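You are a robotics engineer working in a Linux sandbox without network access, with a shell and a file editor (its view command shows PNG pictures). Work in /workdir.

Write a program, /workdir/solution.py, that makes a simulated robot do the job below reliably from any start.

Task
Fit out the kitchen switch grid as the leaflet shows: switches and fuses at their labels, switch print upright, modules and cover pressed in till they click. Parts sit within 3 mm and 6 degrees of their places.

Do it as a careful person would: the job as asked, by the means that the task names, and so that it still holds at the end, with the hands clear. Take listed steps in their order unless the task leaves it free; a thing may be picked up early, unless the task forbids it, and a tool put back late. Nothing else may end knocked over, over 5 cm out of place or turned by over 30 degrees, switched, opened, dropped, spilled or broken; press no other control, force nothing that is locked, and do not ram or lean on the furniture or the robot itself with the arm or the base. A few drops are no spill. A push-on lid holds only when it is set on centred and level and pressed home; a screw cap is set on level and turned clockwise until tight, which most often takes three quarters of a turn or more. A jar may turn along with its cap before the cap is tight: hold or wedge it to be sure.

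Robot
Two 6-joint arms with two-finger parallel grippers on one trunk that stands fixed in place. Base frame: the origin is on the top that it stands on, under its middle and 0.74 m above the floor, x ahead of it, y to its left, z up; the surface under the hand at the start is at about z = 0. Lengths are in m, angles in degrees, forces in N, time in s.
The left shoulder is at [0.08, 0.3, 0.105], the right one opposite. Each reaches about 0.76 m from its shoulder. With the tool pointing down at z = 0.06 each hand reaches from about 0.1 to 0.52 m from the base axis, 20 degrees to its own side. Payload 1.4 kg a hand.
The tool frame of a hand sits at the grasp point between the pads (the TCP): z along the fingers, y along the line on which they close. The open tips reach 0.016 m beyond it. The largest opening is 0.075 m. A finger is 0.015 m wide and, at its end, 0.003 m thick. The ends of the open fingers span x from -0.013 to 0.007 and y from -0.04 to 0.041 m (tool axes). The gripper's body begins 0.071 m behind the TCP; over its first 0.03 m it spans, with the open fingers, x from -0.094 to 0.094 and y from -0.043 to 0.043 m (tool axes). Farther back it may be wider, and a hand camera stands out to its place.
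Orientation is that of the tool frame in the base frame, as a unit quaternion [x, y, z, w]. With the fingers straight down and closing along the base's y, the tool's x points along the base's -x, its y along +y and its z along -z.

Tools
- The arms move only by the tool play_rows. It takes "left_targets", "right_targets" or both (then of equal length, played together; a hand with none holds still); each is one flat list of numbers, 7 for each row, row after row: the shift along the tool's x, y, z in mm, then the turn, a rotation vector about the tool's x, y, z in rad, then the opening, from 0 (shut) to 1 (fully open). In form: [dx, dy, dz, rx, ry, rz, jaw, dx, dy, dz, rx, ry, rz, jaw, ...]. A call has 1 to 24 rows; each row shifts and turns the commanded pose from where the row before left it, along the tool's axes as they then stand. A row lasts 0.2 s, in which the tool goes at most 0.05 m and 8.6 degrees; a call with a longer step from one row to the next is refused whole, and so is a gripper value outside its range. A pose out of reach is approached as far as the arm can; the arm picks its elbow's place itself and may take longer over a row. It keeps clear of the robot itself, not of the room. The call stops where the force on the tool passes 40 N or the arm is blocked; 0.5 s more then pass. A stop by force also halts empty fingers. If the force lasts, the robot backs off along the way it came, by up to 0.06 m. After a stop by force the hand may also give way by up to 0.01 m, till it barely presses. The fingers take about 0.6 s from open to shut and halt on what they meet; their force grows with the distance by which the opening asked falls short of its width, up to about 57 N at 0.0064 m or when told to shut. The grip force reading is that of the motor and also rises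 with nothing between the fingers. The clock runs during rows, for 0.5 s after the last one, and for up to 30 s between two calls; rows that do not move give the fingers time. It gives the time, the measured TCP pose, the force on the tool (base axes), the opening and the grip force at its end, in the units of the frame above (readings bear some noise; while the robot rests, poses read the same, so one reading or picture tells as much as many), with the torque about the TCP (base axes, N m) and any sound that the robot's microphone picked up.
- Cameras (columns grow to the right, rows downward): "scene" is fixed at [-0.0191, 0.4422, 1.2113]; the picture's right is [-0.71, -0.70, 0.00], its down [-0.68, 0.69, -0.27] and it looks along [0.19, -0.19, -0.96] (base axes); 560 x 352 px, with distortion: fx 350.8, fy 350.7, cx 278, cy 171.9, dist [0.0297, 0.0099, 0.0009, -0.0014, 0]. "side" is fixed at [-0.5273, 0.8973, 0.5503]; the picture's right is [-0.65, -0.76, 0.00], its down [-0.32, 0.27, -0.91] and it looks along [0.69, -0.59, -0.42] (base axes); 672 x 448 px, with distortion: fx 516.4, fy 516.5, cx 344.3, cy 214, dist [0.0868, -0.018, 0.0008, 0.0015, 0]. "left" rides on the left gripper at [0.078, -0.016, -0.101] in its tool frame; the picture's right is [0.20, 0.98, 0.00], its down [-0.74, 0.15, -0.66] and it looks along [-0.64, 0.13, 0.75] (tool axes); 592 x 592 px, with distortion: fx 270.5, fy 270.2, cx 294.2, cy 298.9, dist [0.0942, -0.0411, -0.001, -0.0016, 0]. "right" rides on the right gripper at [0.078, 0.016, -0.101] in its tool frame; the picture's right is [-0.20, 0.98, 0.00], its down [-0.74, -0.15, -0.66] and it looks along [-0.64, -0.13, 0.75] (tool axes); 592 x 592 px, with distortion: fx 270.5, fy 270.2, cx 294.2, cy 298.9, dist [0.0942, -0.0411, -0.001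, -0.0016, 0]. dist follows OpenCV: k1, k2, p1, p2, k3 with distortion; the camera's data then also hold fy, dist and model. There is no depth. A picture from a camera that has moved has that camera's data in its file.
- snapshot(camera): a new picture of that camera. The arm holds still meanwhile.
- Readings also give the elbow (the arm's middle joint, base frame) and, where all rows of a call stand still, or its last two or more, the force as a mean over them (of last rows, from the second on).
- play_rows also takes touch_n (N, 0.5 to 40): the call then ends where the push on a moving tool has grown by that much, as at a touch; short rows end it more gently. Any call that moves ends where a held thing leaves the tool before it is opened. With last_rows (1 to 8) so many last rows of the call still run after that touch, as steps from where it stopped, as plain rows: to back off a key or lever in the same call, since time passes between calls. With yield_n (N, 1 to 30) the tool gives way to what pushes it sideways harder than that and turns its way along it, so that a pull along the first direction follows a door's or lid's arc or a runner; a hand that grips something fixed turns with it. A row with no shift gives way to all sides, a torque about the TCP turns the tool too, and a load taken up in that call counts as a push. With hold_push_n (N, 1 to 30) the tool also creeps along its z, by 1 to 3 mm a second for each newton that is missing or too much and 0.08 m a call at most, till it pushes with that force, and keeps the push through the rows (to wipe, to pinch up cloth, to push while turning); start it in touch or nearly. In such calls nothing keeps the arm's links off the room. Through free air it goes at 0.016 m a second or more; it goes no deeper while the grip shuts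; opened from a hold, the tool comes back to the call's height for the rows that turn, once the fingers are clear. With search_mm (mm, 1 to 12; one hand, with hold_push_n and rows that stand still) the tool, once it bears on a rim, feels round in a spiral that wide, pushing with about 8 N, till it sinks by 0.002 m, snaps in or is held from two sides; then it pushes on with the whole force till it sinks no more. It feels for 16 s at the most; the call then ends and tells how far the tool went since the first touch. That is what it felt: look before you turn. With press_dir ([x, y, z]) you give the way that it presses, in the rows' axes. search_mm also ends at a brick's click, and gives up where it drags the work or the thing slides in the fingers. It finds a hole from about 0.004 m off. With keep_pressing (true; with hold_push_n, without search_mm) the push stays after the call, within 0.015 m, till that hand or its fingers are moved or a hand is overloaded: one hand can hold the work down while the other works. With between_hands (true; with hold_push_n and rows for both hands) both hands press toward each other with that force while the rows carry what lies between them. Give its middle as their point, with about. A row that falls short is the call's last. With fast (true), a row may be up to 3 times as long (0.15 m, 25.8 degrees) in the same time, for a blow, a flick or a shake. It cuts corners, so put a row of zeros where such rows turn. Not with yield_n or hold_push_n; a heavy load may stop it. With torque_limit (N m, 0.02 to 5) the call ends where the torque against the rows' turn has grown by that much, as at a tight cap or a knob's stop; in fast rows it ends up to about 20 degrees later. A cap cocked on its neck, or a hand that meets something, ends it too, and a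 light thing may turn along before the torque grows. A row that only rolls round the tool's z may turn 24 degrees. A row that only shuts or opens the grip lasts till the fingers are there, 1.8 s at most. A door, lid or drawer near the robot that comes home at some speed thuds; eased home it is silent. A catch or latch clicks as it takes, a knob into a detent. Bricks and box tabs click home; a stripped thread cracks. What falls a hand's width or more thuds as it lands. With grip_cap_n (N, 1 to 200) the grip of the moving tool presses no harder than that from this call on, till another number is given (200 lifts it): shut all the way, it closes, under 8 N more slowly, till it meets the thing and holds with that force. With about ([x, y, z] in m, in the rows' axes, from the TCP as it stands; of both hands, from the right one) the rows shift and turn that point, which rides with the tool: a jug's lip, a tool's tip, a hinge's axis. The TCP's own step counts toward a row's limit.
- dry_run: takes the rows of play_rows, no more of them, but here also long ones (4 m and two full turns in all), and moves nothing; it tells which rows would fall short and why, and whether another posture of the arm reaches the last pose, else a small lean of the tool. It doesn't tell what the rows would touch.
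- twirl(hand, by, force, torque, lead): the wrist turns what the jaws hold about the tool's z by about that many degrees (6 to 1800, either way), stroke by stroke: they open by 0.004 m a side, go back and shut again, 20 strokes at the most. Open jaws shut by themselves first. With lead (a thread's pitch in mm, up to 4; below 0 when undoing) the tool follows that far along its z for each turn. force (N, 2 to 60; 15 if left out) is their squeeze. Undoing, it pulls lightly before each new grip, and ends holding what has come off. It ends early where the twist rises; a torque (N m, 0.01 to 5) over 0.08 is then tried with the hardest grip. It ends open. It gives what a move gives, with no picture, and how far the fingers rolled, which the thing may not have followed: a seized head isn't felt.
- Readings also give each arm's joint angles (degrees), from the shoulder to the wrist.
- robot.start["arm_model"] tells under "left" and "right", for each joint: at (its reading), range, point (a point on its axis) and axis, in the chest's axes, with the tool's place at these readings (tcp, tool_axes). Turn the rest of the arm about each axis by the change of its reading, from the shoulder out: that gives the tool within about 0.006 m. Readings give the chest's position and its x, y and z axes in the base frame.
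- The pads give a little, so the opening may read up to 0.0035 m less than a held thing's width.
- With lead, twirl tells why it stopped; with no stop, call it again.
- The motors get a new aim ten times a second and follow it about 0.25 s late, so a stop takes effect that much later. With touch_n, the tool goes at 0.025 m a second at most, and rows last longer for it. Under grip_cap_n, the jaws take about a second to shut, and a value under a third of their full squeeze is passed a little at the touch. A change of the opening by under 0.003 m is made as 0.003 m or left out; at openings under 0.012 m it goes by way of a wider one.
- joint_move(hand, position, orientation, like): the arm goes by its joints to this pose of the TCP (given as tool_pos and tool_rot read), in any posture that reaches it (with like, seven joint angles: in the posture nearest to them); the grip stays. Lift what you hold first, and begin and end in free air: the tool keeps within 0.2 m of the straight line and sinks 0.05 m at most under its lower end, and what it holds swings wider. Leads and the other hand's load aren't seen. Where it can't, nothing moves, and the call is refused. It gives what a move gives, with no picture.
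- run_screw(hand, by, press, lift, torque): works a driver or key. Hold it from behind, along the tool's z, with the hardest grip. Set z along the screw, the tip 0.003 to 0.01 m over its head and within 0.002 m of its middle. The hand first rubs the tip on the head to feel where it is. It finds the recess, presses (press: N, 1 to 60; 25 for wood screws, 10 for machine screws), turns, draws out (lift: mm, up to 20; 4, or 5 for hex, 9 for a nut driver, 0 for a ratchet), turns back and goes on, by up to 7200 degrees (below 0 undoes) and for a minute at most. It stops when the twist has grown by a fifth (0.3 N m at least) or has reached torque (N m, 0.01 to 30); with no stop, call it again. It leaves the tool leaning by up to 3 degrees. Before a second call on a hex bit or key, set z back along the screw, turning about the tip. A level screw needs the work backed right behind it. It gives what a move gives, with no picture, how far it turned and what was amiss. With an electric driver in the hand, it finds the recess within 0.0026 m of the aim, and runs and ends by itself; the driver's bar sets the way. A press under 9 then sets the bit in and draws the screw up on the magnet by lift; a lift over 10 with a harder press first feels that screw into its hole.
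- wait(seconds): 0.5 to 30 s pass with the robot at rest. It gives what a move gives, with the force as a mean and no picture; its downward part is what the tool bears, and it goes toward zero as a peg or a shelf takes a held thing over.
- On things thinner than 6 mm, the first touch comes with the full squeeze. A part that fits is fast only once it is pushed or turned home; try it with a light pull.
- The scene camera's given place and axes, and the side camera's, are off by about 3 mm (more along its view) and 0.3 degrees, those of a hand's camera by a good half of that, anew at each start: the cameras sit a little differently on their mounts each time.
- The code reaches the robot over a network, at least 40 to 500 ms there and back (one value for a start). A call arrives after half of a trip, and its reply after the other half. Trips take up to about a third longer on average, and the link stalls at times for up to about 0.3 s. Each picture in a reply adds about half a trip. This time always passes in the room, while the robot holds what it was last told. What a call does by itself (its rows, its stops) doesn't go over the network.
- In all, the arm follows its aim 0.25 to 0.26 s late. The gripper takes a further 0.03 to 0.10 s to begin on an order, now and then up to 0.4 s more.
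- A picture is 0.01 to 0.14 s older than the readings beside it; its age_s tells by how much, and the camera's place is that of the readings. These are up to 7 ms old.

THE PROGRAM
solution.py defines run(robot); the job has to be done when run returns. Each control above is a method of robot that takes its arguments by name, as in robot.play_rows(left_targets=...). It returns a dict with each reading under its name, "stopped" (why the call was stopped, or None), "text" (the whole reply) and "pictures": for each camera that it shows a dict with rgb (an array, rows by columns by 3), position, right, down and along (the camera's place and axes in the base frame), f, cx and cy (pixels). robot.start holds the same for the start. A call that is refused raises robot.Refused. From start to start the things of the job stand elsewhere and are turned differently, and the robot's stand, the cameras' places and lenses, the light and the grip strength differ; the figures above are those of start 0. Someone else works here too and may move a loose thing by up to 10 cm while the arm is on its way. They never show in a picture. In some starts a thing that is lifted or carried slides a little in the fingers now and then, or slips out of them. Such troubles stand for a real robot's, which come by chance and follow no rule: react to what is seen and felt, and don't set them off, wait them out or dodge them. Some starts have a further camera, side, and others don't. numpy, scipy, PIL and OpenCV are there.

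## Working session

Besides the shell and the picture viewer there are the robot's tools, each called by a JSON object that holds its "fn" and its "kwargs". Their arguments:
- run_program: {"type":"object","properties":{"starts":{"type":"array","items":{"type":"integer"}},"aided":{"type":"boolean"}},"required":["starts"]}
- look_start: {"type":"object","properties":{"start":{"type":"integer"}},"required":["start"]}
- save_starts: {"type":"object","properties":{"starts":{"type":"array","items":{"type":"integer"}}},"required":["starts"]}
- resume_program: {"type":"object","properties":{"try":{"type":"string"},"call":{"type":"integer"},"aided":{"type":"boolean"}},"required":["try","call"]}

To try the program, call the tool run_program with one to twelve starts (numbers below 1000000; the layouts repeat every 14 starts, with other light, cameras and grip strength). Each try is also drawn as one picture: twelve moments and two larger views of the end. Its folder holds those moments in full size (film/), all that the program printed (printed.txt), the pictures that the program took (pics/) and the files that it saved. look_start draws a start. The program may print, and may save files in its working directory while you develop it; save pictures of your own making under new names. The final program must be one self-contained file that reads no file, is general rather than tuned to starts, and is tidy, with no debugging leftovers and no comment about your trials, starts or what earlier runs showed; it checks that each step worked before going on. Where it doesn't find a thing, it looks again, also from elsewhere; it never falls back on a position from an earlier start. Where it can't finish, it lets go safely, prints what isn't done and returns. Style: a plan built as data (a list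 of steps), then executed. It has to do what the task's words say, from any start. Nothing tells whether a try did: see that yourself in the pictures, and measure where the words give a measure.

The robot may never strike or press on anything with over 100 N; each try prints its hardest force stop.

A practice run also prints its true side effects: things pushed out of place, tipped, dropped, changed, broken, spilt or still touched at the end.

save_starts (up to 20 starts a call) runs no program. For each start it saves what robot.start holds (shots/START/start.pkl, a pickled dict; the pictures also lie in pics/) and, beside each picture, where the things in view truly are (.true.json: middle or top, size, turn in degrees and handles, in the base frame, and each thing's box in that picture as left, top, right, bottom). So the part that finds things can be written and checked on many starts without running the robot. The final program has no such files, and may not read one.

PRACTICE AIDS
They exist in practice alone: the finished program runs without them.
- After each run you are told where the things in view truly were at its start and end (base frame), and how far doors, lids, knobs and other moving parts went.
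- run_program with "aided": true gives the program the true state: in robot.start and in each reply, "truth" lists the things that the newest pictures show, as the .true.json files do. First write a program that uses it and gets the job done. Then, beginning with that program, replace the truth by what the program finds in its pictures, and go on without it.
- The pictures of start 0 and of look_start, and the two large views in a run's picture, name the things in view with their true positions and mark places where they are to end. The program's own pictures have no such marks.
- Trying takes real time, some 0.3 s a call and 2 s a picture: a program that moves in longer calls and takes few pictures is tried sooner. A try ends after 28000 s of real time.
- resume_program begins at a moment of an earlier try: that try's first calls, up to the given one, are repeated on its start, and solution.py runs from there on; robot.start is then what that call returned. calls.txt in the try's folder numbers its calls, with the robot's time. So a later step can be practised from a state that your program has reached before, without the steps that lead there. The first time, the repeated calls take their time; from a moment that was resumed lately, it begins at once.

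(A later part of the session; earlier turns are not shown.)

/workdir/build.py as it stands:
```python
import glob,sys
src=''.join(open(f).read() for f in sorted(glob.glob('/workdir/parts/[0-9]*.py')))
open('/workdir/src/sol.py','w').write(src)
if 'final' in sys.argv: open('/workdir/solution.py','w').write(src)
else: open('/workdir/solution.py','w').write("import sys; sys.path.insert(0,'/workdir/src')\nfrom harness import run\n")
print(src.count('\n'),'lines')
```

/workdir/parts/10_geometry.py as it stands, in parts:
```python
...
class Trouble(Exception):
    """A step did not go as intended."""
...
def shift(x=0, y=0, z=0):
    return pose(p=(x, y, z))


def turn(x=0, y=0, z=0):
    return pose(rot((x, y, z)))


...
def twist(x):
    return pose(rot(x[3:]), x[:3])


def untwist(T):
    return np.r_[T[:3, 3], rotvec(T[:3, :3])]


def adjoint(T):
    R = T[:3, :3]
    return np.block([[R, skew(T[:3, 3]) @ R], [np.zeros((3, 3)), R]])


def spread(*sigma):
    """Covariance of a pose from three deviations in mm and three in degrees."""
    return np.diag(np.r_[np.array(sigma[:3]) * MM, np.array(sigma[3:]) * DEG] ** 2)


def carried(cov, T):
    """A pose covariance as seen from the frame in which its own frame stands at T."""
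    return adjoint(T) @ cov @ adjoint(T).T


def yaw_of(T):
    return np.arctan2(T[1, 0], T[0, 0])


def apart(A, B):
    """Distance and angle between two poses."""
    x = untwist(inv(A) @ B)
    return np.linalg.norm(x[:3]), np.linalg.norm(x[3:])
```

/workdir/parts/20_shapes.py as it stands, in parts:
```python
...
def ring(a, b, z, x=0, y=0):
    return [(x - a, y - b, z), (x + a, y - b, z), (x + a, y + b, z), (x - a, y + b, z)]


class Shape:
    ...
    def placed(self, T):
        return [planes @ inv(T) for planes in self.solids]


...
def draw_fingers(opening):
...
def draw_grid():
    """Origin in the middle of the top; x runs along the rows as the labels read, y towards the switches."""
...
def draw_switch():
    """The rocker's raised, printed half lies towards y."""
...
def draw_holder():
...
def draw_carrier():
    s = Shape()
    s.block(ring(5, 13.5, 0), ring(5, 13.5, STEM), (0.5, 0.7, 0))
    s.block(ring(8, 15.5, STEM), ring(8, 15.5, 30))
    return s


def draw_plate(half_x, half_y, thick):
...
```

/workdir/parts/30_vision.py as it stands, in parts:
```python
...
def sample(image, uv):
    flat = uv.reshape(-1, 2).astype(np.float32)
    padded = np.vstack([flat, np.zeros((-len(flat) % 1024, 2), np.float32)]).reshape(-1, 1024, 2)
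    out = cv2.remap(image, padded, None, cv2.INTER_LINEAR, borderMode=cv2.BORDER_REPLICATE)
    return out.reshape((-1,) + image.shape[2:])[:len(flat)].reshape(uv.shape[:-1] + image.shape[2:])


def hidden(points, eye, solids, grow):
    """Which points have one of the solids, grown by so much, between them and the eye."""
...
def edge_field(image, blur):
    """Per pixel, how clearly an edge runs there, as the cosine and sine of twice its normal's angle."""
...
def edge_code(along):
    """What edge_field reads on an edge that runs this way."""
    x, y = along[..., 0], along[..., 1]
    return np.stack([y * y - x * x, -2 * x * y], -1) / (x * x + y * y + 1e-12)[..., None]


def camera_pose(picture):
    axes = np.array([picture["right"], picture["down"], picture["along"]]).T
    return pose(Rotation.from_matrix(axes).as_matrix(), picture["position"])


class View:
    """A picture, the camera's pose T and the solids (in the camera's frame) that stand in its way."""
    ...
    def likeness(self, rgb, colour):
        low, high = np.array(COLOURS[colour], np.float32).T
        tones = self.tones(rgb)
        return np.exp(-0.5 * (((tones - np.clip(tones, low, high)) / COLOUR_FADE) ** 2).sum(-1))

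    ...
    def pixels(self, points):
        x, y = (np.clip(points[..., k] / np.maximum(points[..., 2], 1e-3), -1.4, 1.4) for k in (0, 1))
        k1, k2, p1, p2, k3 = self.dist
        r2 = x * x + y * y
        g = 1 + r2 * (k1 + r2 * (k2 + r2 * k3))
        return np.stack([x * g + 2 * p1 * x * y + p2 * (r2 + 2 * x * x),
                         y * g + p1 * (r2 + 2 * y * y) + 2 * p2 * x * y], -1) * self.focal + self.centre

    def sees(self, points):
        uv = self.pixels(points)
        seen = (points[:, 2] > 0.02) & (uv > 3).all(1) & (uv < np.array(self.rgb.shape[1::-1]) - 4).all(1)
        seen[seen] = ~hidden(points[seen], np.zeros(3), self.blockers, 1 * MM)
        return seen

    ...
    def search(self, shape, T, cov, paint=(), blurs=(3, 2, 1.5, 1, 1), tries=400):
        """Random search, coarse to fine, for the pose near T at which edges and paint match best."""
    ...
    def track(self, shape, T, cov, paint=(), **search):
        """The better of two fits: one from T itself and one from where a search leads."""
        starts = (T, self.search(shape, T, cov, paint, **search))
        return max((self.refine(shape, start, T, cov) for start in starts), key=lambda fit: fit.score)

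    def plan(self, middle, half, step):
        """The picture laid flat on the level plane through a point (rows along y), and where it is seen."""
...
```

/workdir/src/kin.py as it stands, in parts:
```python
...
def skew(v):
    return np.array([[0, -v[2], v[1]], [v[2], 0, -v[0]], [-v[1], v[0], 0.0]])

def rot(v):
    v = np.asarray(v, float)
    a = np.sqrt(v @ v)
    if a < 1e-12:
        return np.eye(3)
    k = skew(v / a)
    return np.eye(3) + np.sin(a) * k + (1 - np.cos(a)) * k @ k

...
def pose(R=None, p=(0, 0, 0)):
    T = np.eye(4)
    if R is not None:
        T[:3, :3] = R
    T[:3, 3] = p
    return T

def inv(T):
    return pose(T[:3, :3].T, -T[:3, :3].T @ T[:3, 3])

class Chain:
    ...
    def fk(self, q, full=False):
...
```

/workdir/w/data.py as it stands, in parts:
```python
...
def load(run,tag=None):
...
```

```bash
cd /workdir/parts && cat > 40_things.py <<'E'
# ---------------------------------------------------------------- the things and how to find them

# rest: height of its foot where it is laid out; tips: height on it that the fingertips reach down to;
# widths: what the jaws close on, by the angle between their line and its y axis.
Form = namedtuple("Form", "shape rest tips widths")
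SWITCH = Form(draw_switch(), 0, FLANGE + 1, {0: 34.2, 180: 34.2})
HOLDER = Form(draw_holder(), 0, FLANGE + 1, {0: 34.2, 180: 34.2})
CARRIER = Form(draw_carrier(), 8, STEM + 2, {0: 31, 180: 31, 90: 16, 270: 16})
FRAME = Form(draw_plate(100, 71, 4), RAILS, -1, {0: 32.4, 180: 32.4})
COVER = Form(draw_plate(104, 74, 5), RAILS, -1, {0: 32.4, 180: 32.4})
GRID = Form(draw_grid(), GRID_TOP, 0, {})

Thing = namedtuple("Thing", "name form colour")
Find = namedtuple("Find", "W score colour")
BENCH = np.array([(0.03, -0.85), (0.53, 0.85)])
MAST = np.zeros(2)


def bounds(shape):
    corners = np.vstack(shape.corners)
    return corners.min(0), corners.max(0)


def middle(shape):
    return np.mean(bounds(shape), 0)


def radius(shape):
    low, high = bounds(shape)
    return np.linalg.norm((high - low)[:2]) / 2


def rod(a, b, thickness):
    """A convex solid round the line from a to b."""
    ball = np.array([p for p in itertools.product((-1, 0, 1), repeat=3) if np.abs(p).sum() == 2]) * 0.85 * thickness
    return np.unique(ConvexHull(np.vstack([a + ball, b + ball])).equations.round(6), axis=0)


def spots(view, thing):
    """Places on the bench where a patch of the thing's colour and size shows, each with a score."""
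    size = radius(thing.form.shape)
    step, z = size / 8, thing.form.rest * MM + bounds(thing.form.shape)[1][2] * 0.75
    centre = np.r_[BENCH.mean(0), z]
    flat, seen = view.plan(centre, np.ptp(BENCH, axis=0) / 2 + size, step)
    like = view.likeness(flat, thing.colour) * seen
    core, surround = (cv2.GaussianBlur(like, (0, 0), s) / (cv2.GaussianBlur(seen.astype(np.float32), (0, 0), s) + 0.15)
                      for s in (2.7, 8))
    score = core - 1.2 * surround
    rows, columns = np.nonzero((score == cv2.dilate(score, np.ones((9, 9)))) & (score > 0.08))
    places = centre + np.c_[columns - score.shape[1] // 2, rows - score.shape[0] // 2, 0 * rows] * step
    found = [(s, p) for s, p in zip(score[rows, columns], places) if (p[:2] > BENCH[0]).all() and (p[:2] < BENCH[1]).all()]
    return sorted(found, key=lambda spot: -spot[0])


def stencil(view, shape, W, centre, step, half):
    """What a plan of the view holds if the shape stands at W: its outline against a rim round it, and its edges."""
    eye = view.T[:3, 3]

    def flatten(points):
        rays = move(W, points) - eye
        return (eye + rays * (centre[2] - eye[2]) / rays[:, 2:] - centre)[:, :2] / step + half

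    inside = np.zeros((2 * half + 1,) * 2, np.uint8)
    for corners in shape.corners:
        cv2.fillConvexPoly(inside, cv2.convexHull((flatten(corners) * 8).round().astype(np.int32)), 1, shift=3)
    rim = cv2.dilate(inside, np.ones((7, 7))) - inside
    out = np.zeros(inside.shape + (3,), np.float32)
    out[..., 0] = inside / max(inside.sum(), 1) - rim / max(rim.sum(), 1)
    index = np.flatnonzero(~hidden(shape.points, move(inv(W), eye), shape.solids, -0.15 * MM))
    uv, weights = flatten(shape.points[index]), shape.weights[index]
    code = edge_code(flatten(shape.points[index] + shape.steps[index]) - uv) * (weights / weights.sum())[:, None]
    column, row = np.clip(uv.round().astype(int), 0, 2 * half).T
    np.add.at(out[..., 1:], (row, column), code)
    return out


def match(view, thing, place, rests, play=0.5, turns=18):
    """Rough poses of the thing near a place, best first; rests are the ways in which it may stand."""
    shape = thing.form.shape
    size = radius(shape)
    step, eye = size / 22, view.T[:3, 3]
    slant = min(np.linalg.norm((eye - place)[:2]) / (eye - place)[2], 3)
    half, margin = round((size + slant * np.ptp(bounds(shape), axis=0)[2]) / step) + 5, round(play * size / step)
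    flat, seen = view.plan(place, (half + margin) * step, step)
    evidence = np.dstack([view.likeness(flat, thing.colour) - 0.4, edge_field(flat, 1.1)]) * seen[..., None]
    finds = []
    for rest, yaw in itertools.product(rests, np.arange(turns) * np.pi / turns):
        W = shift(*place[:2]) @ turn(z=yaw - np.pi) @ rest
        pattern = stencil(view, shape, W, place, step, half)
        _, score, _, (u, v) = cv2.minMaxLoc(cv2.matchTemplate(evidence, pattern, cv2.TM_CCORR))
        colour = (evidence[v:v + 2 * half + 1, u:u + 2 * half + 1, 0] * pattern[..., 0]).sum()
        finds.append(Find(shift((u - margin) * step, (v - margin) * step) @ W, score, colour))
    return sorted(finds, key=lambda find: -find.score)


E
cat > 50_arm.py <<'E'
# ---------------------------------------------------------------- an arm

AXES = np.array([(0, 0, 1), (0, 1, 0), (0, 1, 0), (0, 1, 0), (1, 0, 0), (0, 0, 1)], float)
SQUARE = np.array([0, 0, 90, 90, 90, 0]) * DEG    # readings with upper arm upright, forearm level, tool down
STIFFNESS = np.array([80, 80, 80, 10, 10, 10.0])  # of the joints, N m a radian
FRICTION = np.array([0.25, 0.45, 0.45, 0.3, 0.3, 0.3]) * DEG
WIDEST = 0.075
TIP = 0.016                                       # of the fingers, beyond the TCP
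GRIPPER_BALLS = np.array([(-40, 35, -85, 42), (-40, -35, -85, 42), (-44, 0, -140, 42), (82, 0, -112, 34),
                          (20, 0, -105, 22), (-20, 0, -25, 30)]) * MM


def chain(axes, points, angles):
    """The motions of an arm's base and links when its joints are turned by these angles."""
    frames = [np.eye(4)]
    for axis, point, angle in zip(axes, points, angles):
        R = rot(axis * angle)
        frames.append(frames[-1] @ pose(R, point - R @ point))
    return frames


class Linkage:
    """An arm's geometry. Its angles q count from the square posture, about AXES."""

    def __init__(self, start, hand):
        model = start["arm_model"][hand]
        chest = pose(np.array(start["chest axes"]).T, start["chest position"])
        self.used = [k for k, axis in enumerate(model["axis"]) if any(axis)]
        axes = np.array(model["axis"])[self.used] @ chest[:3, :3].T
        axes /= np.linalg.norm(axes, axis=1, keepdims=True)
        points = move(chest, np.array(model["point"])[self.used])
        frames = chain(axes, points, SQUARE - np.array(model["at"])[self.used] * DEG)
        self.points = np.array([move(T, p) for T, p in zip(frames, points)])
        self.signs = np.sign([T[:3, :3] @ a @ b for T, a, b in zip(frames, axes, AXES)])
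        self.home = pose(np.diag([-1, 1, -1]), move(frames[-1] @ chest, model["tcp"]))
        self.low, self.high = np.sort(self.signs * (np.array(model["range"])[self.used].T * DEG - SQUARE), axis=0)
        self.base = self.points[0] * (1, 1, 0)
        self.wrist = np.array([self.points[5, 0], self.base[1], self.points[4, 2]])

    def angles(self, readings):
        return self.signs * (np.array(readings)[self.used] * DEG - SQUARE)

    def frames(self, q):
        return chain(AXES, self.points, q)

    def forward(self, q):
        return self.frames(q)[-1] @ self.home

    def screws(self, q):
        """The twist of the tool, about the base frame's origin, for a turn of each joint."""
        return np.array([adjoint(T) @ np.r_[skew(p) @ a, a] for T, p, a in zip(self.frames(q), self.points, AXES)]).T

    def torques(self, q, point, force):
        return np.r_[force, skew(point) @ force] @ self.screws(q)

    def weight(self, q):
        """Roughly what gravity loads each joint with."""
        frames, p = self.frames(q), self.points
        masses = ((0, p[0]), (1.2, (p[1] + p[2]) / 2), (1.0, (p[2] + p[3]) / 2), (0.45, p[4]), (0.4, p[5]),
                  (0.7, move(self.home, (0.005, 0, -0.1))))
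        loads = np.array([9.81 * m * np.r_[0, 0, -1, -y, x, 0]
                          for m, (x, y, _) in ((m, move(T, at)) for T, (m, at) in zip(frames[1:], masses))])
        return (np.cumsum(loads[::-1], 0)[::-1] * self.screws(q).T).sum(1)

    def inverse(self, T):
        """The angles, elbow up, for a pose of the tool; None beyond its reach."""
        motion = T @ inv(self.home)
        x, y, z = move(motion, self.wrist) - self.base
        yaw = np.arctan2(y, x)
        R = rot((0, 0, -yaw)) @ motion[:3, :3]
        pitch, side, roll = np.arctan2(R[0, 2], R[2, 2]), -np.arcsin(R[1, 2]), np.arctan2(R[1, 0], R[1, 1])
        shoulder, elbow, knuckle, wrist = ((p - self.base) @ (1, 0, 1j) for p in (*self.points[1:4], self.wrist))
        upper, fore = elbow - shoulder, knuckle - elbow
        span = np.hypot(x, y) + 1j * z - (wrist - knuckle) * np.exp(-1j * pitch) - shoulder
        cosine = (abs(span) ** 2 - abs(upper) ** 2 - abs(fore) ** 2) / (2 * abs(upper * fore))
        if abs(cosine) > 0.985:
            return None
        bend = np.arccos(cosine) - np.angle(upper / fore)
        lift = np.angle((upper + fore * np.exp(-1j * bend)) / span)
        return np.array([yaw, lift, bend, pitch - lift - bend, side, roll])

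    def rods(self, q):
        """The arm as rods: both ends and a radius each."""
        frames = self.frames(q)
        shoulder, elbow, knuckle = (move(frames[k], self.points[k]) for k in (1, 2, 3))
        tool = frames[-1] @ self.home
        return [(self.base, shoulder, 0.045), (shoulder, elbow, 0.04), (elbow, knuckle, 0.04),
                (knuckle, move(tool, (-0.044, 0, -0.1)), 0.05)]


class Arm:
    """Moves an arm whose soft joints trail their aim and truly stand somewhat off their readings."""

    def __init__(self, robot, hand):
        self.robot, self.hand = robot, hand
        self.links = Linkage(robot.start, hand)
        self.errors = np.zeros(12)    # of each joint: a fixed one, and one for each N m of weight
        self.lag = np.array([-FRICTION, FRICTION])
        self.jaw, self.heard, self.adrift = 1.0, "", True
        self.read(robot.start)
        self.aim, self.goal, self.slack = self.q, self.q, np.zeros(6)
        self.camera_as_read = inv(self.links.forward(self.q)) @ camera_pose(robot.start["pictures"][hand])
        self.camera = self.camera_as_read

    def read(self, reply):
        """Takes the readings in; the tool's position refines the joint angles, which are rounded coarsely."""
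        q = self.links.angles(reply[self.hand + "_joint angles"])
        place, screws = self.links.forward(q)[:3, 3], self.links.screws(q)
        J = screws[:3] - skew(place) @ screws[3:]
        self.q = q + J.T @ np.linalg.solve(J @ J.T + 0.01 * np.eye(3), reply[self.hand + "_tool_pos"] - place)
        self.opening = reply[self.hand + "_opening"]
        self.force = np.array(reply[self.hand + "_contact_force"])

    def error_terms(self, q):
        return np.hstack([np.eye(6), np.diag(self.links.weight(q))])

    def tool(self, q=None):
        """Where the tool truly is at these readings."""
        q = self.q if q is None else q
        return self.links.forward(q + self.error_terms(q) @ self.errors)

    def solve(self, T):
        """The readings at which the tool truly is at T; None beyond its reach."""
        q = self.links.inverse(T)
        return None if q is None else q - self.error_terms(q) @ self.errors

    def snap(self):
        picture = self.robot.snapshot(camera=self.hand)["pictures"][self.hand]
        q = self.links.inverse(camera_pose(picture) @ inv(self.camera_as_read))
        self.q = self.q if q is None else q
        view = View(picture, self.tool() @ self.camera, draw_fingers(self.opening).placed(inv(self.camera)))
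        view.q = self.q
        return view

    def play(self, aims, **options):
        """Sends the joints' aims as rows, as finely cut as rows must be."""
        rows, last = [], self.aim
        for aim in aims:
            distance, angle = apart(self.links.forward(last), self.links.forward(aim))
            count = int(max(distance / 0.035, angle / (6.5 * DEG), np.abs(aim - last).max() / (7 * DEG))) + 1
            poses = [self.links.forward(q) for q in np.linspace(last, aim, count + 1)]
            rows += [np.r_[untwist(inv(a) @ b) / (MM, MM, MM, 1, 1, 1), self.jaw] for a, b in zip(poses, poses[1:])]
            last = aim
        self.heard = ""
        for first in range(0, len(rows), 24):
            reply = self.robot.play_rows(**{self.hand + "_targets": np.ravel(rows[first:first + 24]).tolist()}, **options)
            self.read(reply)
            self.heard += reply["text"]
            if reply["stopped"]:
                self.aim, self.goal, self.slack, self.adrift = self.q, self.q, np.zeros(6), True
                raise Trouble(reply["stopped"])
        self.aim = last

    def follow(self, path, push=None):
        """Goes through these readings, leading each joint by its friction; push adds torques to each step."""
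        aims = []
        for q, torque in zip(path, np.zeros(len(path)) if push is None else push):
            self.slack = np.clip(self.slack + 3 * (q - self.goal), *self.lag)
            self.goal = q
            aims.append(np.clip(q + self.slack + torque / STIFFNESS, self.links.low, self.links.high))
        self.play(aims)

    def take_stock(self):
        """After a move in free air: learns how far each joint trailed, and goes on from where it is."""
        trailed = np.clip(self.aim - self.q, -4 * FRICTION, 4 * FRICTION)
        self.lag += 0.6 * (trailed - self.lag) * (self.lag == self.slack)
        self.lag = self.lag.mean(0) + np.outer((-0.5, 0.5), np.maximum(self.lag[1] - self.lag[0], FRICTION))
        self.goal, self.slack = self.q, trailed

    def line(self, T, step=0.012):
        """Readings along the straight way from the present goal to T."""
        start = self.tool(self.goal)
        distance, angle = apart(start, T)
        way = untwist(inv(start) @ T)
        path = [self.solve(start @ twist(way * s)) for s in np.linspace(0, 1, int(max(distance / step, angle / 0.1)) + 2)[1:]]
        if any(q is None for q in path):
            raise Trouble("the way leads out of reach")
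        return path

    def glide(self, T, step=0.012):
        path = self.line(T, step)
        self.follow(path + path[-1:])
        self.take_stock()

    def settle(self, T, point, within):
        """Creeps up to T until the given point of the tool is level with its place to within so much."""
        for _ in range(7):
            miss = move(self.tool(), point) - move(T, point)
            if np.linalg.norm(miss * (1, 1, 0.5)) < within and apart(self.tool(), T)[1] < 0.7 * DEG:
                return
            self.follow(self.line(T))
            self.take_stock()

    def set_jaws(self, opening):
        self.jaw = float(np.clip(opening / WIDEST, 0, 1))
        self.play([self.aim])

    def anchor(self):
        """Gives the robot an outright aim again, after a stop has left it unknown."""
        T = self.links.forward(self.goal)
        try:
            self.read(self.robot.joint_move(hand=self.hand, position=T[:3, 3].tolist(),
                                            orientation=Rotation.from_matrix(T[:3, :3]).as_quat().tolist()))
        except self.robot.Refused:
            return
        self.aim, self.slack, self.adrift = self.goal, np.zeros(6), False


E
cd /workdir && python build.py && cat > w/t14.py <<'E'
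import sys,pickle,time,json,types; sys.path.insert(0,'/workdir/src')
from sol import *
import kin
np.set_printoptions(precision=3,suppress=True,linewidth=170)
st=pickle.load(open('../shots/0/start.pkl','rb')); rb=types.SimpleNamespace(start=st)
for h in ('left','right'):
    a=Arm(rb,h); ch=kin.Chain(st,h); rng=np.random.default_rng(0)
    for k in range(3):
        r=np.radians([0,20,100,60,90,0])+rng.uniform(-.6,.6,6); q=a.links.signs*(r-SQUARE); T=a.links.forward(q)
        print(untwist(inv(T)@ch.fk(r))*1000,np.degrees(a.links.inverse(T)-q),a.links.weight(q))
    print(np.degrees(a.links.low),np.degrees(a.links.high)); print(a.camera)
t=time.time(); [a.solve(T) for _ in range(100)]; print(time.time()-t); t=time.time(); [a.links.inverse(T) for _ in range(100)]; print(time.time()-t)
ims=[]
for s in range(14):
    st=pickle.load(open(f'../shots/{s}/start.pkl','rb')); rb=types.SimpleNamespace(start=st); arms=[Arm(rb,h) for h in ('left','right')]
    v=View(st['pictures']['scene']); t=time.time()
    sol=[rod(*r) for a in arms for r in a.links.rods(a.q)]+[rod(move(a.tool(),(-.03,0,-.02)),move(a.tool(),(-.03,0,-.09)),.07) for a in arms]
    v.blockers=[p@v.T for p in sol]
    th=Thing('grid',GRID,'plain'); sp=spots(v,th)
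    F=sorted([match(v,th,p,[shift(z=.042)],.7,24)[0] for _,p in sp[:5]],key=lambda f:-f.score)
    print(s,[(f.W[:2,3].round(3),round(yaw_of(f.W)/DEG),round(f.score,2),round(float(f.colour),2)) for f in F[:3]],round(time.time()-t,1))
E
cd w && python t14.py
```

```text
755 lines
[-0.004  0.006  0.001 -0.061 -0.057 -0.05 ] [-0.001 -0.003  0.005 -0.003  0.001  0.   ] [ 0.     6.627  6.035  1.693 -0.011 -0.14 ]
[ 0.001  0.001  0.    -0.038 -0.039 -0.065] [-0.001  0.003 -0.003  0.    -0.001  0.001] [ 0.     7.648  2.879 -1.276 -0.261 -0.074]
[ 0.001  0.004 -0.001 -0.067 -0.034 -0.067] [-0.    -0.001 -0.     0.001  0.     0.   ] [ 0.     4.28   5.988  0.915 -0.184  0.101]
[-173.  -88.  -88. -178.  -88. -118.] [148. 118.  85.  -2.  88. 118.]
[[ 0.202 -0.738 -0.644  0.078]
 [ 0.979  0.153  0.132 -0.016]
 [ 0.001 -0.657  0.754 -0.101]
 [ 0.     0.     0.     1.   ]]
[-0.017 -0.041  0.005  0.176  0.058 -0.11 ] [-0.     0.002  0.002 -0.004  0.     0.   ] [0.    6.629 6.035 1.693 0.011 0.14 ]
[-0.003  0.015  0.003 -0.173  0.086 -0.051] [ 0.     0.002  0.003 -0.005  0.    -0.   ] [ 0.     7.648  2.878 -1.276  0.26   0.074]
[ 0.005 -0.019 -0.003  0.088  0.167 -0.043] [-0.001  0.003  0.002 -0.005  0.001  0.001] [ 0.     4.281  5.988  0.915  0.184 -0.101]
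[-148.  -88.  -88. -178.  -88. -118.] [173. 118.  85.  -2.  88. 118.]
[[-0.204 -0.738 -0.643  0.078]
 [ 0.979 -0.154 -0.134  0.016]
 [ 0.    -0.657  0.754 -0.101]
 [ 0.     0.     0.     1.   ]]
0.039330244064331055
0.004031181335449219
0 [(array([0.413, 0.019]), -98, 0.97, 0.69), (array([0.421, 0.595]), -98, 0.78, 0.51), (array([0.259, 0.302]), -90, 0.53, 0.35)] 0.5
1 [(array([0.409, 0.061]), -90, 0.97, 0.67), (array([0.413, 0.534]), -82, 0.72, 0.48), (array([0.27 , 0.302]), -90, 0.68, 0.47)] 0.5
2 [(array([ 0.417, -0.057]), -90, 1.04, 0.73), (array([0.423, 0.51 ]), -82, 0.86, 0.59), (array([0.265, 0.176]), -90, 0.64, 0.46)] 0.5
3 [(array([ 0.265, -0.006]), -90, 1.31, 0.89), (array([0.114, 0.702]), -180, 0.48, 0.34), (array([0.094, 0.248]), -82, 0.36, 0.25)] 0.5
4 [(array([ 0.416, -0.515]), -75, 0.95, 0.66), (array([0.402, 0.103]), -90, 0.89, 0.61), (array([ 0.265, -0.168]), -90, 0.63, 0.43)] 0.5
5 [(array([0.413, 0.591]), -90, 0.85, 0.58), (array([0.27 , 0.302]), -90, 0.73, 0.52), (array([0.079, 0.307]), -90, 0.56, 0.39)] 0.5
6 [(array([ 0.423, -0.479]), -90, 0.89, 0.6), (array([ 0.265, -0.194]), -90, 0.84, 0.56), (array([ 0.09 , -0.297]), -90, 0.53, 0.38)] 0.5
7 [(array([0.398, 0.006]), -90, 1.02, 0.73), (array([0.265, 0.302]), -90, 0.68, 0.53), (array([-0.01 , -0.255]), -180, 0.41, 0.28)] 0.5
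8 [(array([ 0.417, -0.53 ]), -90, 1.04, 0.74), (array([ 0.265, -0.183]), -90, 0.98, 0.62), (array([0.48 , 0.072]), -75, 0.87, 0.62)] 0.5
9 [(array([ 0.402, -0.062]), -90, 1.0, 0.73), (array([0.408, 0.408]), -82, 0.65, 0.44), (array([0.238, 0.178]), -75, 0.6, 0.46)] 0.5
10 [(array([0.424, 0.031]), -90, 0.92, 0.62), (array([0.423, 0.621]), -90, 0.83, 0.58), (array([0.265, 0.307]), -90, 0.73, 0.55)] 0.5
11 [(array([ 0.402, -0.001]), -90, 1.06, 0.74), (array([0.413, 0.54 ]), -82, 0.74, 0.52), (array([0.265, 0.287]), -90, 0.64, 0.49)] 0.5
12 [(array([0.476, 0.591]), -52, 0.79, 0.58), (array([0.27 , 0.302]), -90, 0.66, 0.52), (array([0.089, 0.301]), -82, 0.44, 0.3)] 0.5
13 [(array([0.417, 0.035]), -90, 0.95, 0.64), (array([0.261, 0.295]), -90, 0.64, 0.44), (array([0.084, 0.293]), -90, 0.55, 0.39)] 0.5
```

```bash
cd /workdir/parts && cat > 60_eyes.py <<'E'
# ---------------------------------------------------------------- knowing where things are

DOWN = pose(np.diag([-1, 1, -1]))
UNMODELLED = spread(0.5, 0.5, 0.5, 0.2, 0.2, 0.2)    # of the tool's pose, beyond the joints' errors
JOINT_DOUBT = np.r_[1, 1, 1, 2.2, 2.2, 2.2, 0, 0.1, 0.1, 0.5, 0.5, 0.3] * DEG
GOOD_FIT = 0.3
CRUISE = 0.085                                       # what a travelling hand and its load stay above
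GRID_PAINT = [
    ("black", np.array([((k - 2.5) * PITCH + dx, side * y, 0) for k in range(6) for dx in (-5, 5)
                        for side in (-1, 1) for y in (24, 34, 44)]) * MM),
    ("grey", np.array([(side * x, y, 0) for side in (-1, 1) for x in (82, 96) for y in range(-60, 61, 15)]
                      + [(x, side * 62, 0) for side in (-1, 1) for x in range(-75, 76, 15)]) * MM),
    ("wood", np.array([(side * 112, y, -30) for side in (-1, 1) for y in range(-60, 61, 15)]
                      + [(x, side * 82, -30) for side in (-1, 1) for x in range(-75, 76, 15)]) * MM),
]


def paint_match(view, W):
    """How well the least well matched of the empty grid's colours shows, with the grid at W."""
    shares = []
    for colour, points in GRID_PAINT:
        seen = move(inv(view.T) @ W, points)
        seen = seen[view.sees(seen) & ~hidden(points, move(inv(W), view.T[:3, 3]), GRID.shape.solids, -0.5 * MM)]
        shares.append(view.likeness(sample(view.image, view.pixels(seen)), colour).mean() if len(seen) > 5 else 0)
    return min(shares)


def gap(points, a, b):
    """Distances of the points from the line between a and b."""
    along = np.clip((points - a) @ (b - a) / ((b - a) @ (b - a)), 0, 1)
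    return np.linalg.norm(points - a - np.outer(along, b - a), axis=1)


class Bench:
    """The arms, the grid with what is fitted in it, and one filter for the arms' errors and the grid's pose."""

    def __init__(self, robot):
        self.robot = robot
        self.arms = [Arm(robot, hand) for hand in ("left", "right")]
        self.cov = np.diag(np.r_[JOINT_DOUBT, JOINT_DOUBT, 0.008, 0.008, 0.001, 0, 0, 3 * DEG] ** 2)
        self.grid, self.assembly = None, GRID.shape
        self.calibrated = []

    def other(self, arm):
        return self.arms[1 - self.arms.index(arm)]

    def scene(self, picture=None):
        """A view of the fixed camera, with the robot's own parts as blockers."""
        view = View(picture or self.robot.snapshot(camera="scene")["pictures"]["scene"])
        rods = [(np.zeros(3), np.array([0, 0, 0.05]), 0.05), (np.zeros(3), np.array([0, 0, 0.9]), 0.025)]
        for arm in self.arms:
            rods += arm.links.rods(arm.q) + [(*move(arm.tool(), [(-0.03, y, -0.07), (0.03, 0, -0.08)]), 0.05)
                                             for y in (-0.03, 0.03)]
            rods.append((arm.links.base + (-0.01, -0.08, -0.02), arm.links.base + (-0.01, 0.08, -0.02), 0.045))
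        view.blockers = [rod(*r) @ view.T for r in rods]
        return view

    def measure(self, arm, view, shape, W=None, doubt=0, good=GOOD_FIT, **search):
        """Fits a shape that is expected at W (None: the grid) and learns from it. Gives the pose as this
        arm sees it from here, or None."""
        own = slice(12 * self.arms.index(arm), 12 * self.arms.index(arm) + 12)
        H = np.zeros((6, len(self.cov)))
        if W is None:
            W, H[:, -6:] = self.grid, np.eye(6)
        H[:, own] = -adjoint(inv(W)) @ arm.links.screws(view.q) @ arm.error_terms(view.q)
        view.T = arm.tool(view.q) @ arm.camera
        expected = inv(view.T) @ W
        cov = H @ self.cov @ H.T + doubt + carried(UNMODELLED, inv(W) @ arm.tool(view.q))
        fit = view.track(shape, expected, cov, **search)
        if fit.score < good:
            return None
        gain = self.cov @ H.T @ np.linalg.inv(cov)
        change = gain @ untwist(inv(expected) @ fit.T)
        self.cov -= gain @ (cov - np.linalg.inv(fit.info + np.linalg.inv(cov))) @ gain.T
        self.cov[own, own] += np.diag((0.015 * JOINT_DOUBT) ** 2)
        for each, errors in zip(self.arms, change[:-6].reshape(2, 12)):
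            each.errors = each.errors + errors
        self.grid = self.grid @ twist(change[-6:])
        view.T = arm.tool(view.q) @ arm.camera
        return view.T @ fit.T

    def allows(self, arm, q, spare=3 * DEG):
        """Whether the arm can take these readings with its gripper clear of the bench and the robot."""
        if q is None or (q < arm.links.low + spare).any() or (q > arm.links.high - spare).any():
            return False
        balls, radii = move(arm.links.forward(q), GRIPPER_BALLS[:, :3]), GRIPPER_BALLS[:, 3]
        other = self.other(arm)
        rods = arm.links.rods(q)[:2] + other.links.rods(other.parked)[:3]
        rods += [(np.zeros(3), np.array([0, 0, 0.02]), 0.055), (np.zeros(3), np.array([0, 0, 0.9]), 0.025)]
        return ((balls[:-1, 2] > radii[:-1] + 0.02).all()
                and all((gap(balls, a, b) > radii + r).all() for a, b, r in rods))

    def raised(self, arm, q):
        """Readings near q at which the hand and its load are at travelling height."""
        high = np.r_[q[0], arm.links.inverse(shift(*arm.links.base + (0.34, 0, 0.15)) @ turn(y=-8 * DEG) @ DOWN)[1:4],
                     q[4] / 2, q[5]]
        for candidate in np.linspace(q, high, 15):
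            if move(arm.tool(candidate), arm.outline)[:, 2].min() > CRUISE - MM:
                break
        return candidate

    def lifted(self, arm, q):
        """Readings on the way straight up from q, to travelling height or as far as the arm can."""
        T, path = arm.tool(q), [q]
        rise = CRUISE - move(T, arm.outline)[:, 2].min()
        for z in np.linspace(0, rise, int(rise / 0.015) + 2)[1:] if rise > 0 else ():
            q = arm.solve(shift(z=z) @ T)
            if not self.allows(arm, q, DEG):
                break
            path.append(q)
        return path

    def travel(self, arm, goal):
        """Up, over all that lies on the bench, and down to the given readings."""
        other = self.other(arm)
        if other.busy:
            self.park(other)
        arm.busy = True
        up, down = self.lifted(arm, arm.goal), self.lifted(arm, goal)[::-1]
        count = int(np.abs(down[0] - up[-1]).max() / (6 * DEG)) + 2
        over = [self.raised(arm, q) for q in np.linspace(up[-1], down[0], count)]
        arm.follow(up[1:] + over + down + [goal])
        if arm.adrift:
            arm.anchor()
        arm.take_stock()

    def park(self, arm):
        arm.busy, other = False, self.other(arm)
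        busy, other.busy = other.busy, False
        self.travel(arm, arm.parked)
        arm.busy, other.busy = False, busy

    def viewpoint(self, arm, place, spin=0.0):
        """Readings at which the hand's camera has the place in view, with the hand spun about the upright."""
        x, y = place[:2] - arm.links.base[:2]
        reach, bearing = np.hypot(x, y), np.arctan2(y, x)
        near = move(shift(*place), ring(0.03, 0.03, 0) + [(0, 0, 0)])
        blockers, best = draw_fingers(WIDEST).solids, (np.inf, None)
        for back, lean in itertools.product(np.arange(-0.09, 0.4, 0.03), (0, 12, 24, 36)):
            T = (shift(*arm.links.base) @ turn(z=bearing) @ shift(reach - back, 0, 0.125) @ turn(y=-lean * DEG)
                 @ turn(z=spin) @ DOWN)
            cost = abs(back) * 20 + lean / 20
            if cost < best[0] and T[0, 3] < 0.46 and self.allows(arm, arm.solve(T)):
                seen = move(inv(T @ arm.camera), near)
                blind = hidden(move(inv(T), near), arm.camera[:3, 3], blockers, 0)
                blind |= (np.abs(seen[:, :2]) > seen[:, 2:]).any(1)
                best = min(best, (cost + 3 * blind.sum(), arm.solve(T)), key=lambda option: option[0])
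        return best

    def look(self, arm, place, spin=0.0):
        goal = self.viewpoint(arm, place, spin)[1]
        if goal is None:
            return None
        arm.jaw = 1.0
        self.travel(arm, goal)
        return arm.snap()

    def grid_hints(self, view):
        """Poses that the grid may have in this view, the likeliest first."""
        thing = Thing("grid", GRID, "plain")
        poses = [match(view, thing, place, [shift(z=GRID_TOP * MM)], 0.7, 24)[0].W for _, place in spots(view, thing)[:6]]
        T = inv(view.T)
        poses = [view.T @ view.search(GRID.shape, T @ W, spread(8, 8, 0.1, 0.1, 0.1, 5), GRID_PAINT, (1.5, 1, 1, 1))
                 for W in poses]
        return sorted(poses, key=lambda W: -paint_match(view, W))

    def calibrate(self, arm):
        """Looks at the grid from several sides, which tells the joints' errors; the fingers tell the camera's seat."""
        seats, seen = [], 0
        for spin, aside in ((0, 0), (0, 0.06), (50, 0), (95, -0.02), (-50, 0), (-95, 0.02)):
            view = self.look(arm, move(self.grid, (aside, 0.02, 0)), spin * DEG)
            if view is None:
                continue
            fingers = draw_fingers(arm.opening)
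            fingers.solids, view.blockers = [], []
            fit = view.track(fingers, inv(arm.camera_as_read), spread(3, 2, 3, 0.1, 0.1, 0.1), blurs=(4, 3, 2, 1.5, 1, 1))
            if fit.score > 0.4:
                seats.append(untwist(fit.T @ arm.camera_as_read))
            view.blockers = draw_fingers(arm.opening).placed(fit.T)
            if len(seats) == 1 or not seen and seats:
                arm.camera = inv(twist(seats[-1])) @ arm.camera_as_read
            wide = dict(paint=GRID_PAINT, blurs=(8, 6, 4, 3, 2, 1.5, 1, 1), tries=800) if seen < 3 else {}
            seen += self.measure(arm, view, self.assembly, **wide) is not None
        if seen < 2 or not seats:
            raise Trouble("the grid does not show clearly")
        self.calibrated.append(arm)


E
python - <<'E'
import re
p='/workdir/parts/50_arm.py'; s=open(p).read()
s=s.replace('''        self.jaw, self.heard, self.adrift = 1.0, "", True
''','''        self.jaw, self.heard, self.adrift, self.busy = 1.0, "", True, True
        self.outline = FINGERTIPS     # with the corners of what it holds, in the tool's frame
        self.parked = np.array([0.25 * np.sign(self.links.base[1]), -0.25, 0.1, -0.9, 0, 0])
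''')
s=s.replace('''GRIPPER_BALLS =''','''FINGERTIPS = np.array(ring(6, 40, 16)) * MM
GRIPPER_BALLS =''')
open(p,'w').write(s)
E
cd /workdir && python build.py && cat > w/t15.py <<'E'
import sys,pickle,time,json,types; sys.path.insert(0,'/workdir/src')
from sol import *
np.set_printoptions(precision=3,suppress=True,linewidth=170)
G={}
for s in range(14):
    st=pickle.load(open(f'../shots/{s}/start.pkl','rb')); b=Bench(types.SimpleNamespace(start=st)); t=time.time()
    v=b.scene(st['pictures']['scene']); P=b.grid_hints(v); G[s]=P[0]
    print(s,[(W[:2,3].round(3),round(yaw_of(W)/DEG),round(float(paint_match(v,W)),2)) for W in P[:3]],round(time.time()-t,1))
pickle.dump(G,open('grids.pkl','wb'))
a=b.arms[0]; print(a.links.forward(a.parked)); print(a.links.rods(a.parked))
for r in (.1,.15,.2,.3,.4,.5,.6):
  for sp in (0,1.6):
    t=time.time(); c,q=b.viewpoint(a,np.array([.06+r*.3,.3-r*.95,.03]),sp); print(r,round(c,1),np.degrees(q).round(),a.tool(q)[:3,3],round(time.time()-t,2))
E
cd w && python t15.py
```

```text
946 lines
0 [(array([0.26 , 0.297]), -90, 0.79), (array([0.089, 0.305]), -91, 0.4), (array([ 0.025, -0.288]), -80, 0.26)] 1.1
1 [(array([0.271, 0.301]), -90, 0.91), (array([ 0.454, -0.368]), -145, 0.37), (array([0.097, 0.303]), -90, 0.36)] 1.0
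2 [(array([0.268, 0.196]), -89, 0.91), (array([0.097, 0.298]), -90, 0.4), (array([0.097, 0.299]), -90, 0.38)] 1.0
3 [(array([0.094, 0.294]), -87, 0.41), (array([0.092, 0.29 ]), -86, 0.36), (array([ 0.263, -0.004]), -90, 0.35)] 1.1
4 [(array([ 0.266, -0.184]), -91, 0.87), (array([0.014, 0.298]), -86, 0.82), (array([ 0.094, -0.29 ]), -85, 0.42)] 1.0
5 [(array([0.267, 0.304]), -90, 0.99), (array([0.087, 0.303]), -90, 0.44), (array([0.411, 0.591]), -90, 0.12)] 1.0
6 [(array([ 0.264, -0.195]), -90, 0.96), (array([0.089, 0.286]), -89, 0.71), (array([ 0.091, -0.298]), -89, 0.32)] 1.0
7 [(array([0.263, 0.301]), -90, 0.84), (array([0.096, 0.293]), -90, 0.41), (array([ 0.257, -0.594]), -8, 0.37)] 1.0
8 [(array([ 0.265, -0.202]), -91, 0.94), (array([0.094, 0.28 ]), -90, 0.34), (array([ 0.098, -0.306]), -89, 0.24)] 1.0
9 [(array([0.255, 0.191]), -90, 0.73), (array([0.09 , 0.294]), -90, 0.28), (array([0.091, 0.295]), -90, 0.28)] 1.1
10 [(array([0.264, 0.306]), -92, 0.65), (array([ 0.289, -0.533]), -48, 0.5), (array([0.1  , 0.309]), -90, 0.37)] 1.0
11 [(array([0.267, 0.286]), -90, 0.81), (array([0.096, 0.284]), -89, 0.39), (array([ 0.317, -0.554]), -46, 0.14)] 0.9
12 [(array([0.269, 0.305]), -90, 0.86), (array([ 0.286, -0.524]), -162, 0.39), (array([0.104, 0.299]), -91, 0.37)] 1.1
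13 [(array([0.263, 0.304]), -91, 0.99), (array([0.089, 0.29 ]), -90, 0.46), (array([ 0.339, -0.451]), -36, 0.29)] 1.1
[[-0.482 -0.247  0.84   0.423]
 [-0.123  0.969  0.215  0.393]
 [-0.867  0.    -0.498  0.299]
 [ 0.     0.     0.     1.   ]]
[(array([0.06, 0.3 , 0.  ]), array([0.079, 0.305, 0.105]), 0.045), (array([0.079, 0.305, 0.105]), array([0.016, 0.289, 0.361]), 0.04), (array([0.016, 0.289, 0.361]), array([0.242, 0.347, 0.457]), 0.04), (array([0.242, 0.347, 0.457]), array([0.36 , 0.377, 0.387]), 0.05)]
0.1 0.6 [-72. -22.  32. -10.  -0.  -0.] [0.099 0.176 0.125] 0.01
0.1 0.6 [-54. -31.  37.  -6.  -0.  73.] [0.099 0.176 0.125] 0.01
0.15 0.0 [-72. -17.  29. -12.  -0.  -0.] [0.105 0.157 0.125] 0.02
0.15 0.0 [-56. -26.  35.  -8.  -0.  75.] [0.105 0.158 0.125] 0.01
0.2 0.0 [-72.  -6.  20. -14.  -0.  -0.] [0.12  0.11  0.125] 0.02
0.2 0.0 [-60. -15.  28. -12.  -0.  79.] [0.12  0.11  0.125] 0.01
0.3 0.0 [-72.  16.  -3. -12.  -0.  -0.] [0.15  0.015 0.125] 0.01
0.3 0.0 [-64.   6.   8. -14.  -0.  83.] [0.15  0.015 0.125] 0.01
0.4 0.6 [-72.  27. -20. -19.  -0.  -0.] [ 0.18  -0.08   0.125] 0.01
0.4 0.0 [-66.  29. -22.  -7.  -0.  85.] [ 0.18  -0.08   0.125] 0.01
0.5 1.2 [-72.  42. -42. -24.  -0.  -0.] [ 0.21  -0.175  0.125] 0.01
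0.5 0.6 [-67.  45. -47. -10.  -1.  86.] [ 0.21  -0.175  0.125] 0.01
0.6 2.4 [-72.  49. -50. -34.  -0.  -0.] [ 0.231 -0.241  0.125] 0.01
0.6 1.8 [-67.  54. -59. -19.  -2.  87.] [ 0.231 -0.241  0.125] 0.01
```

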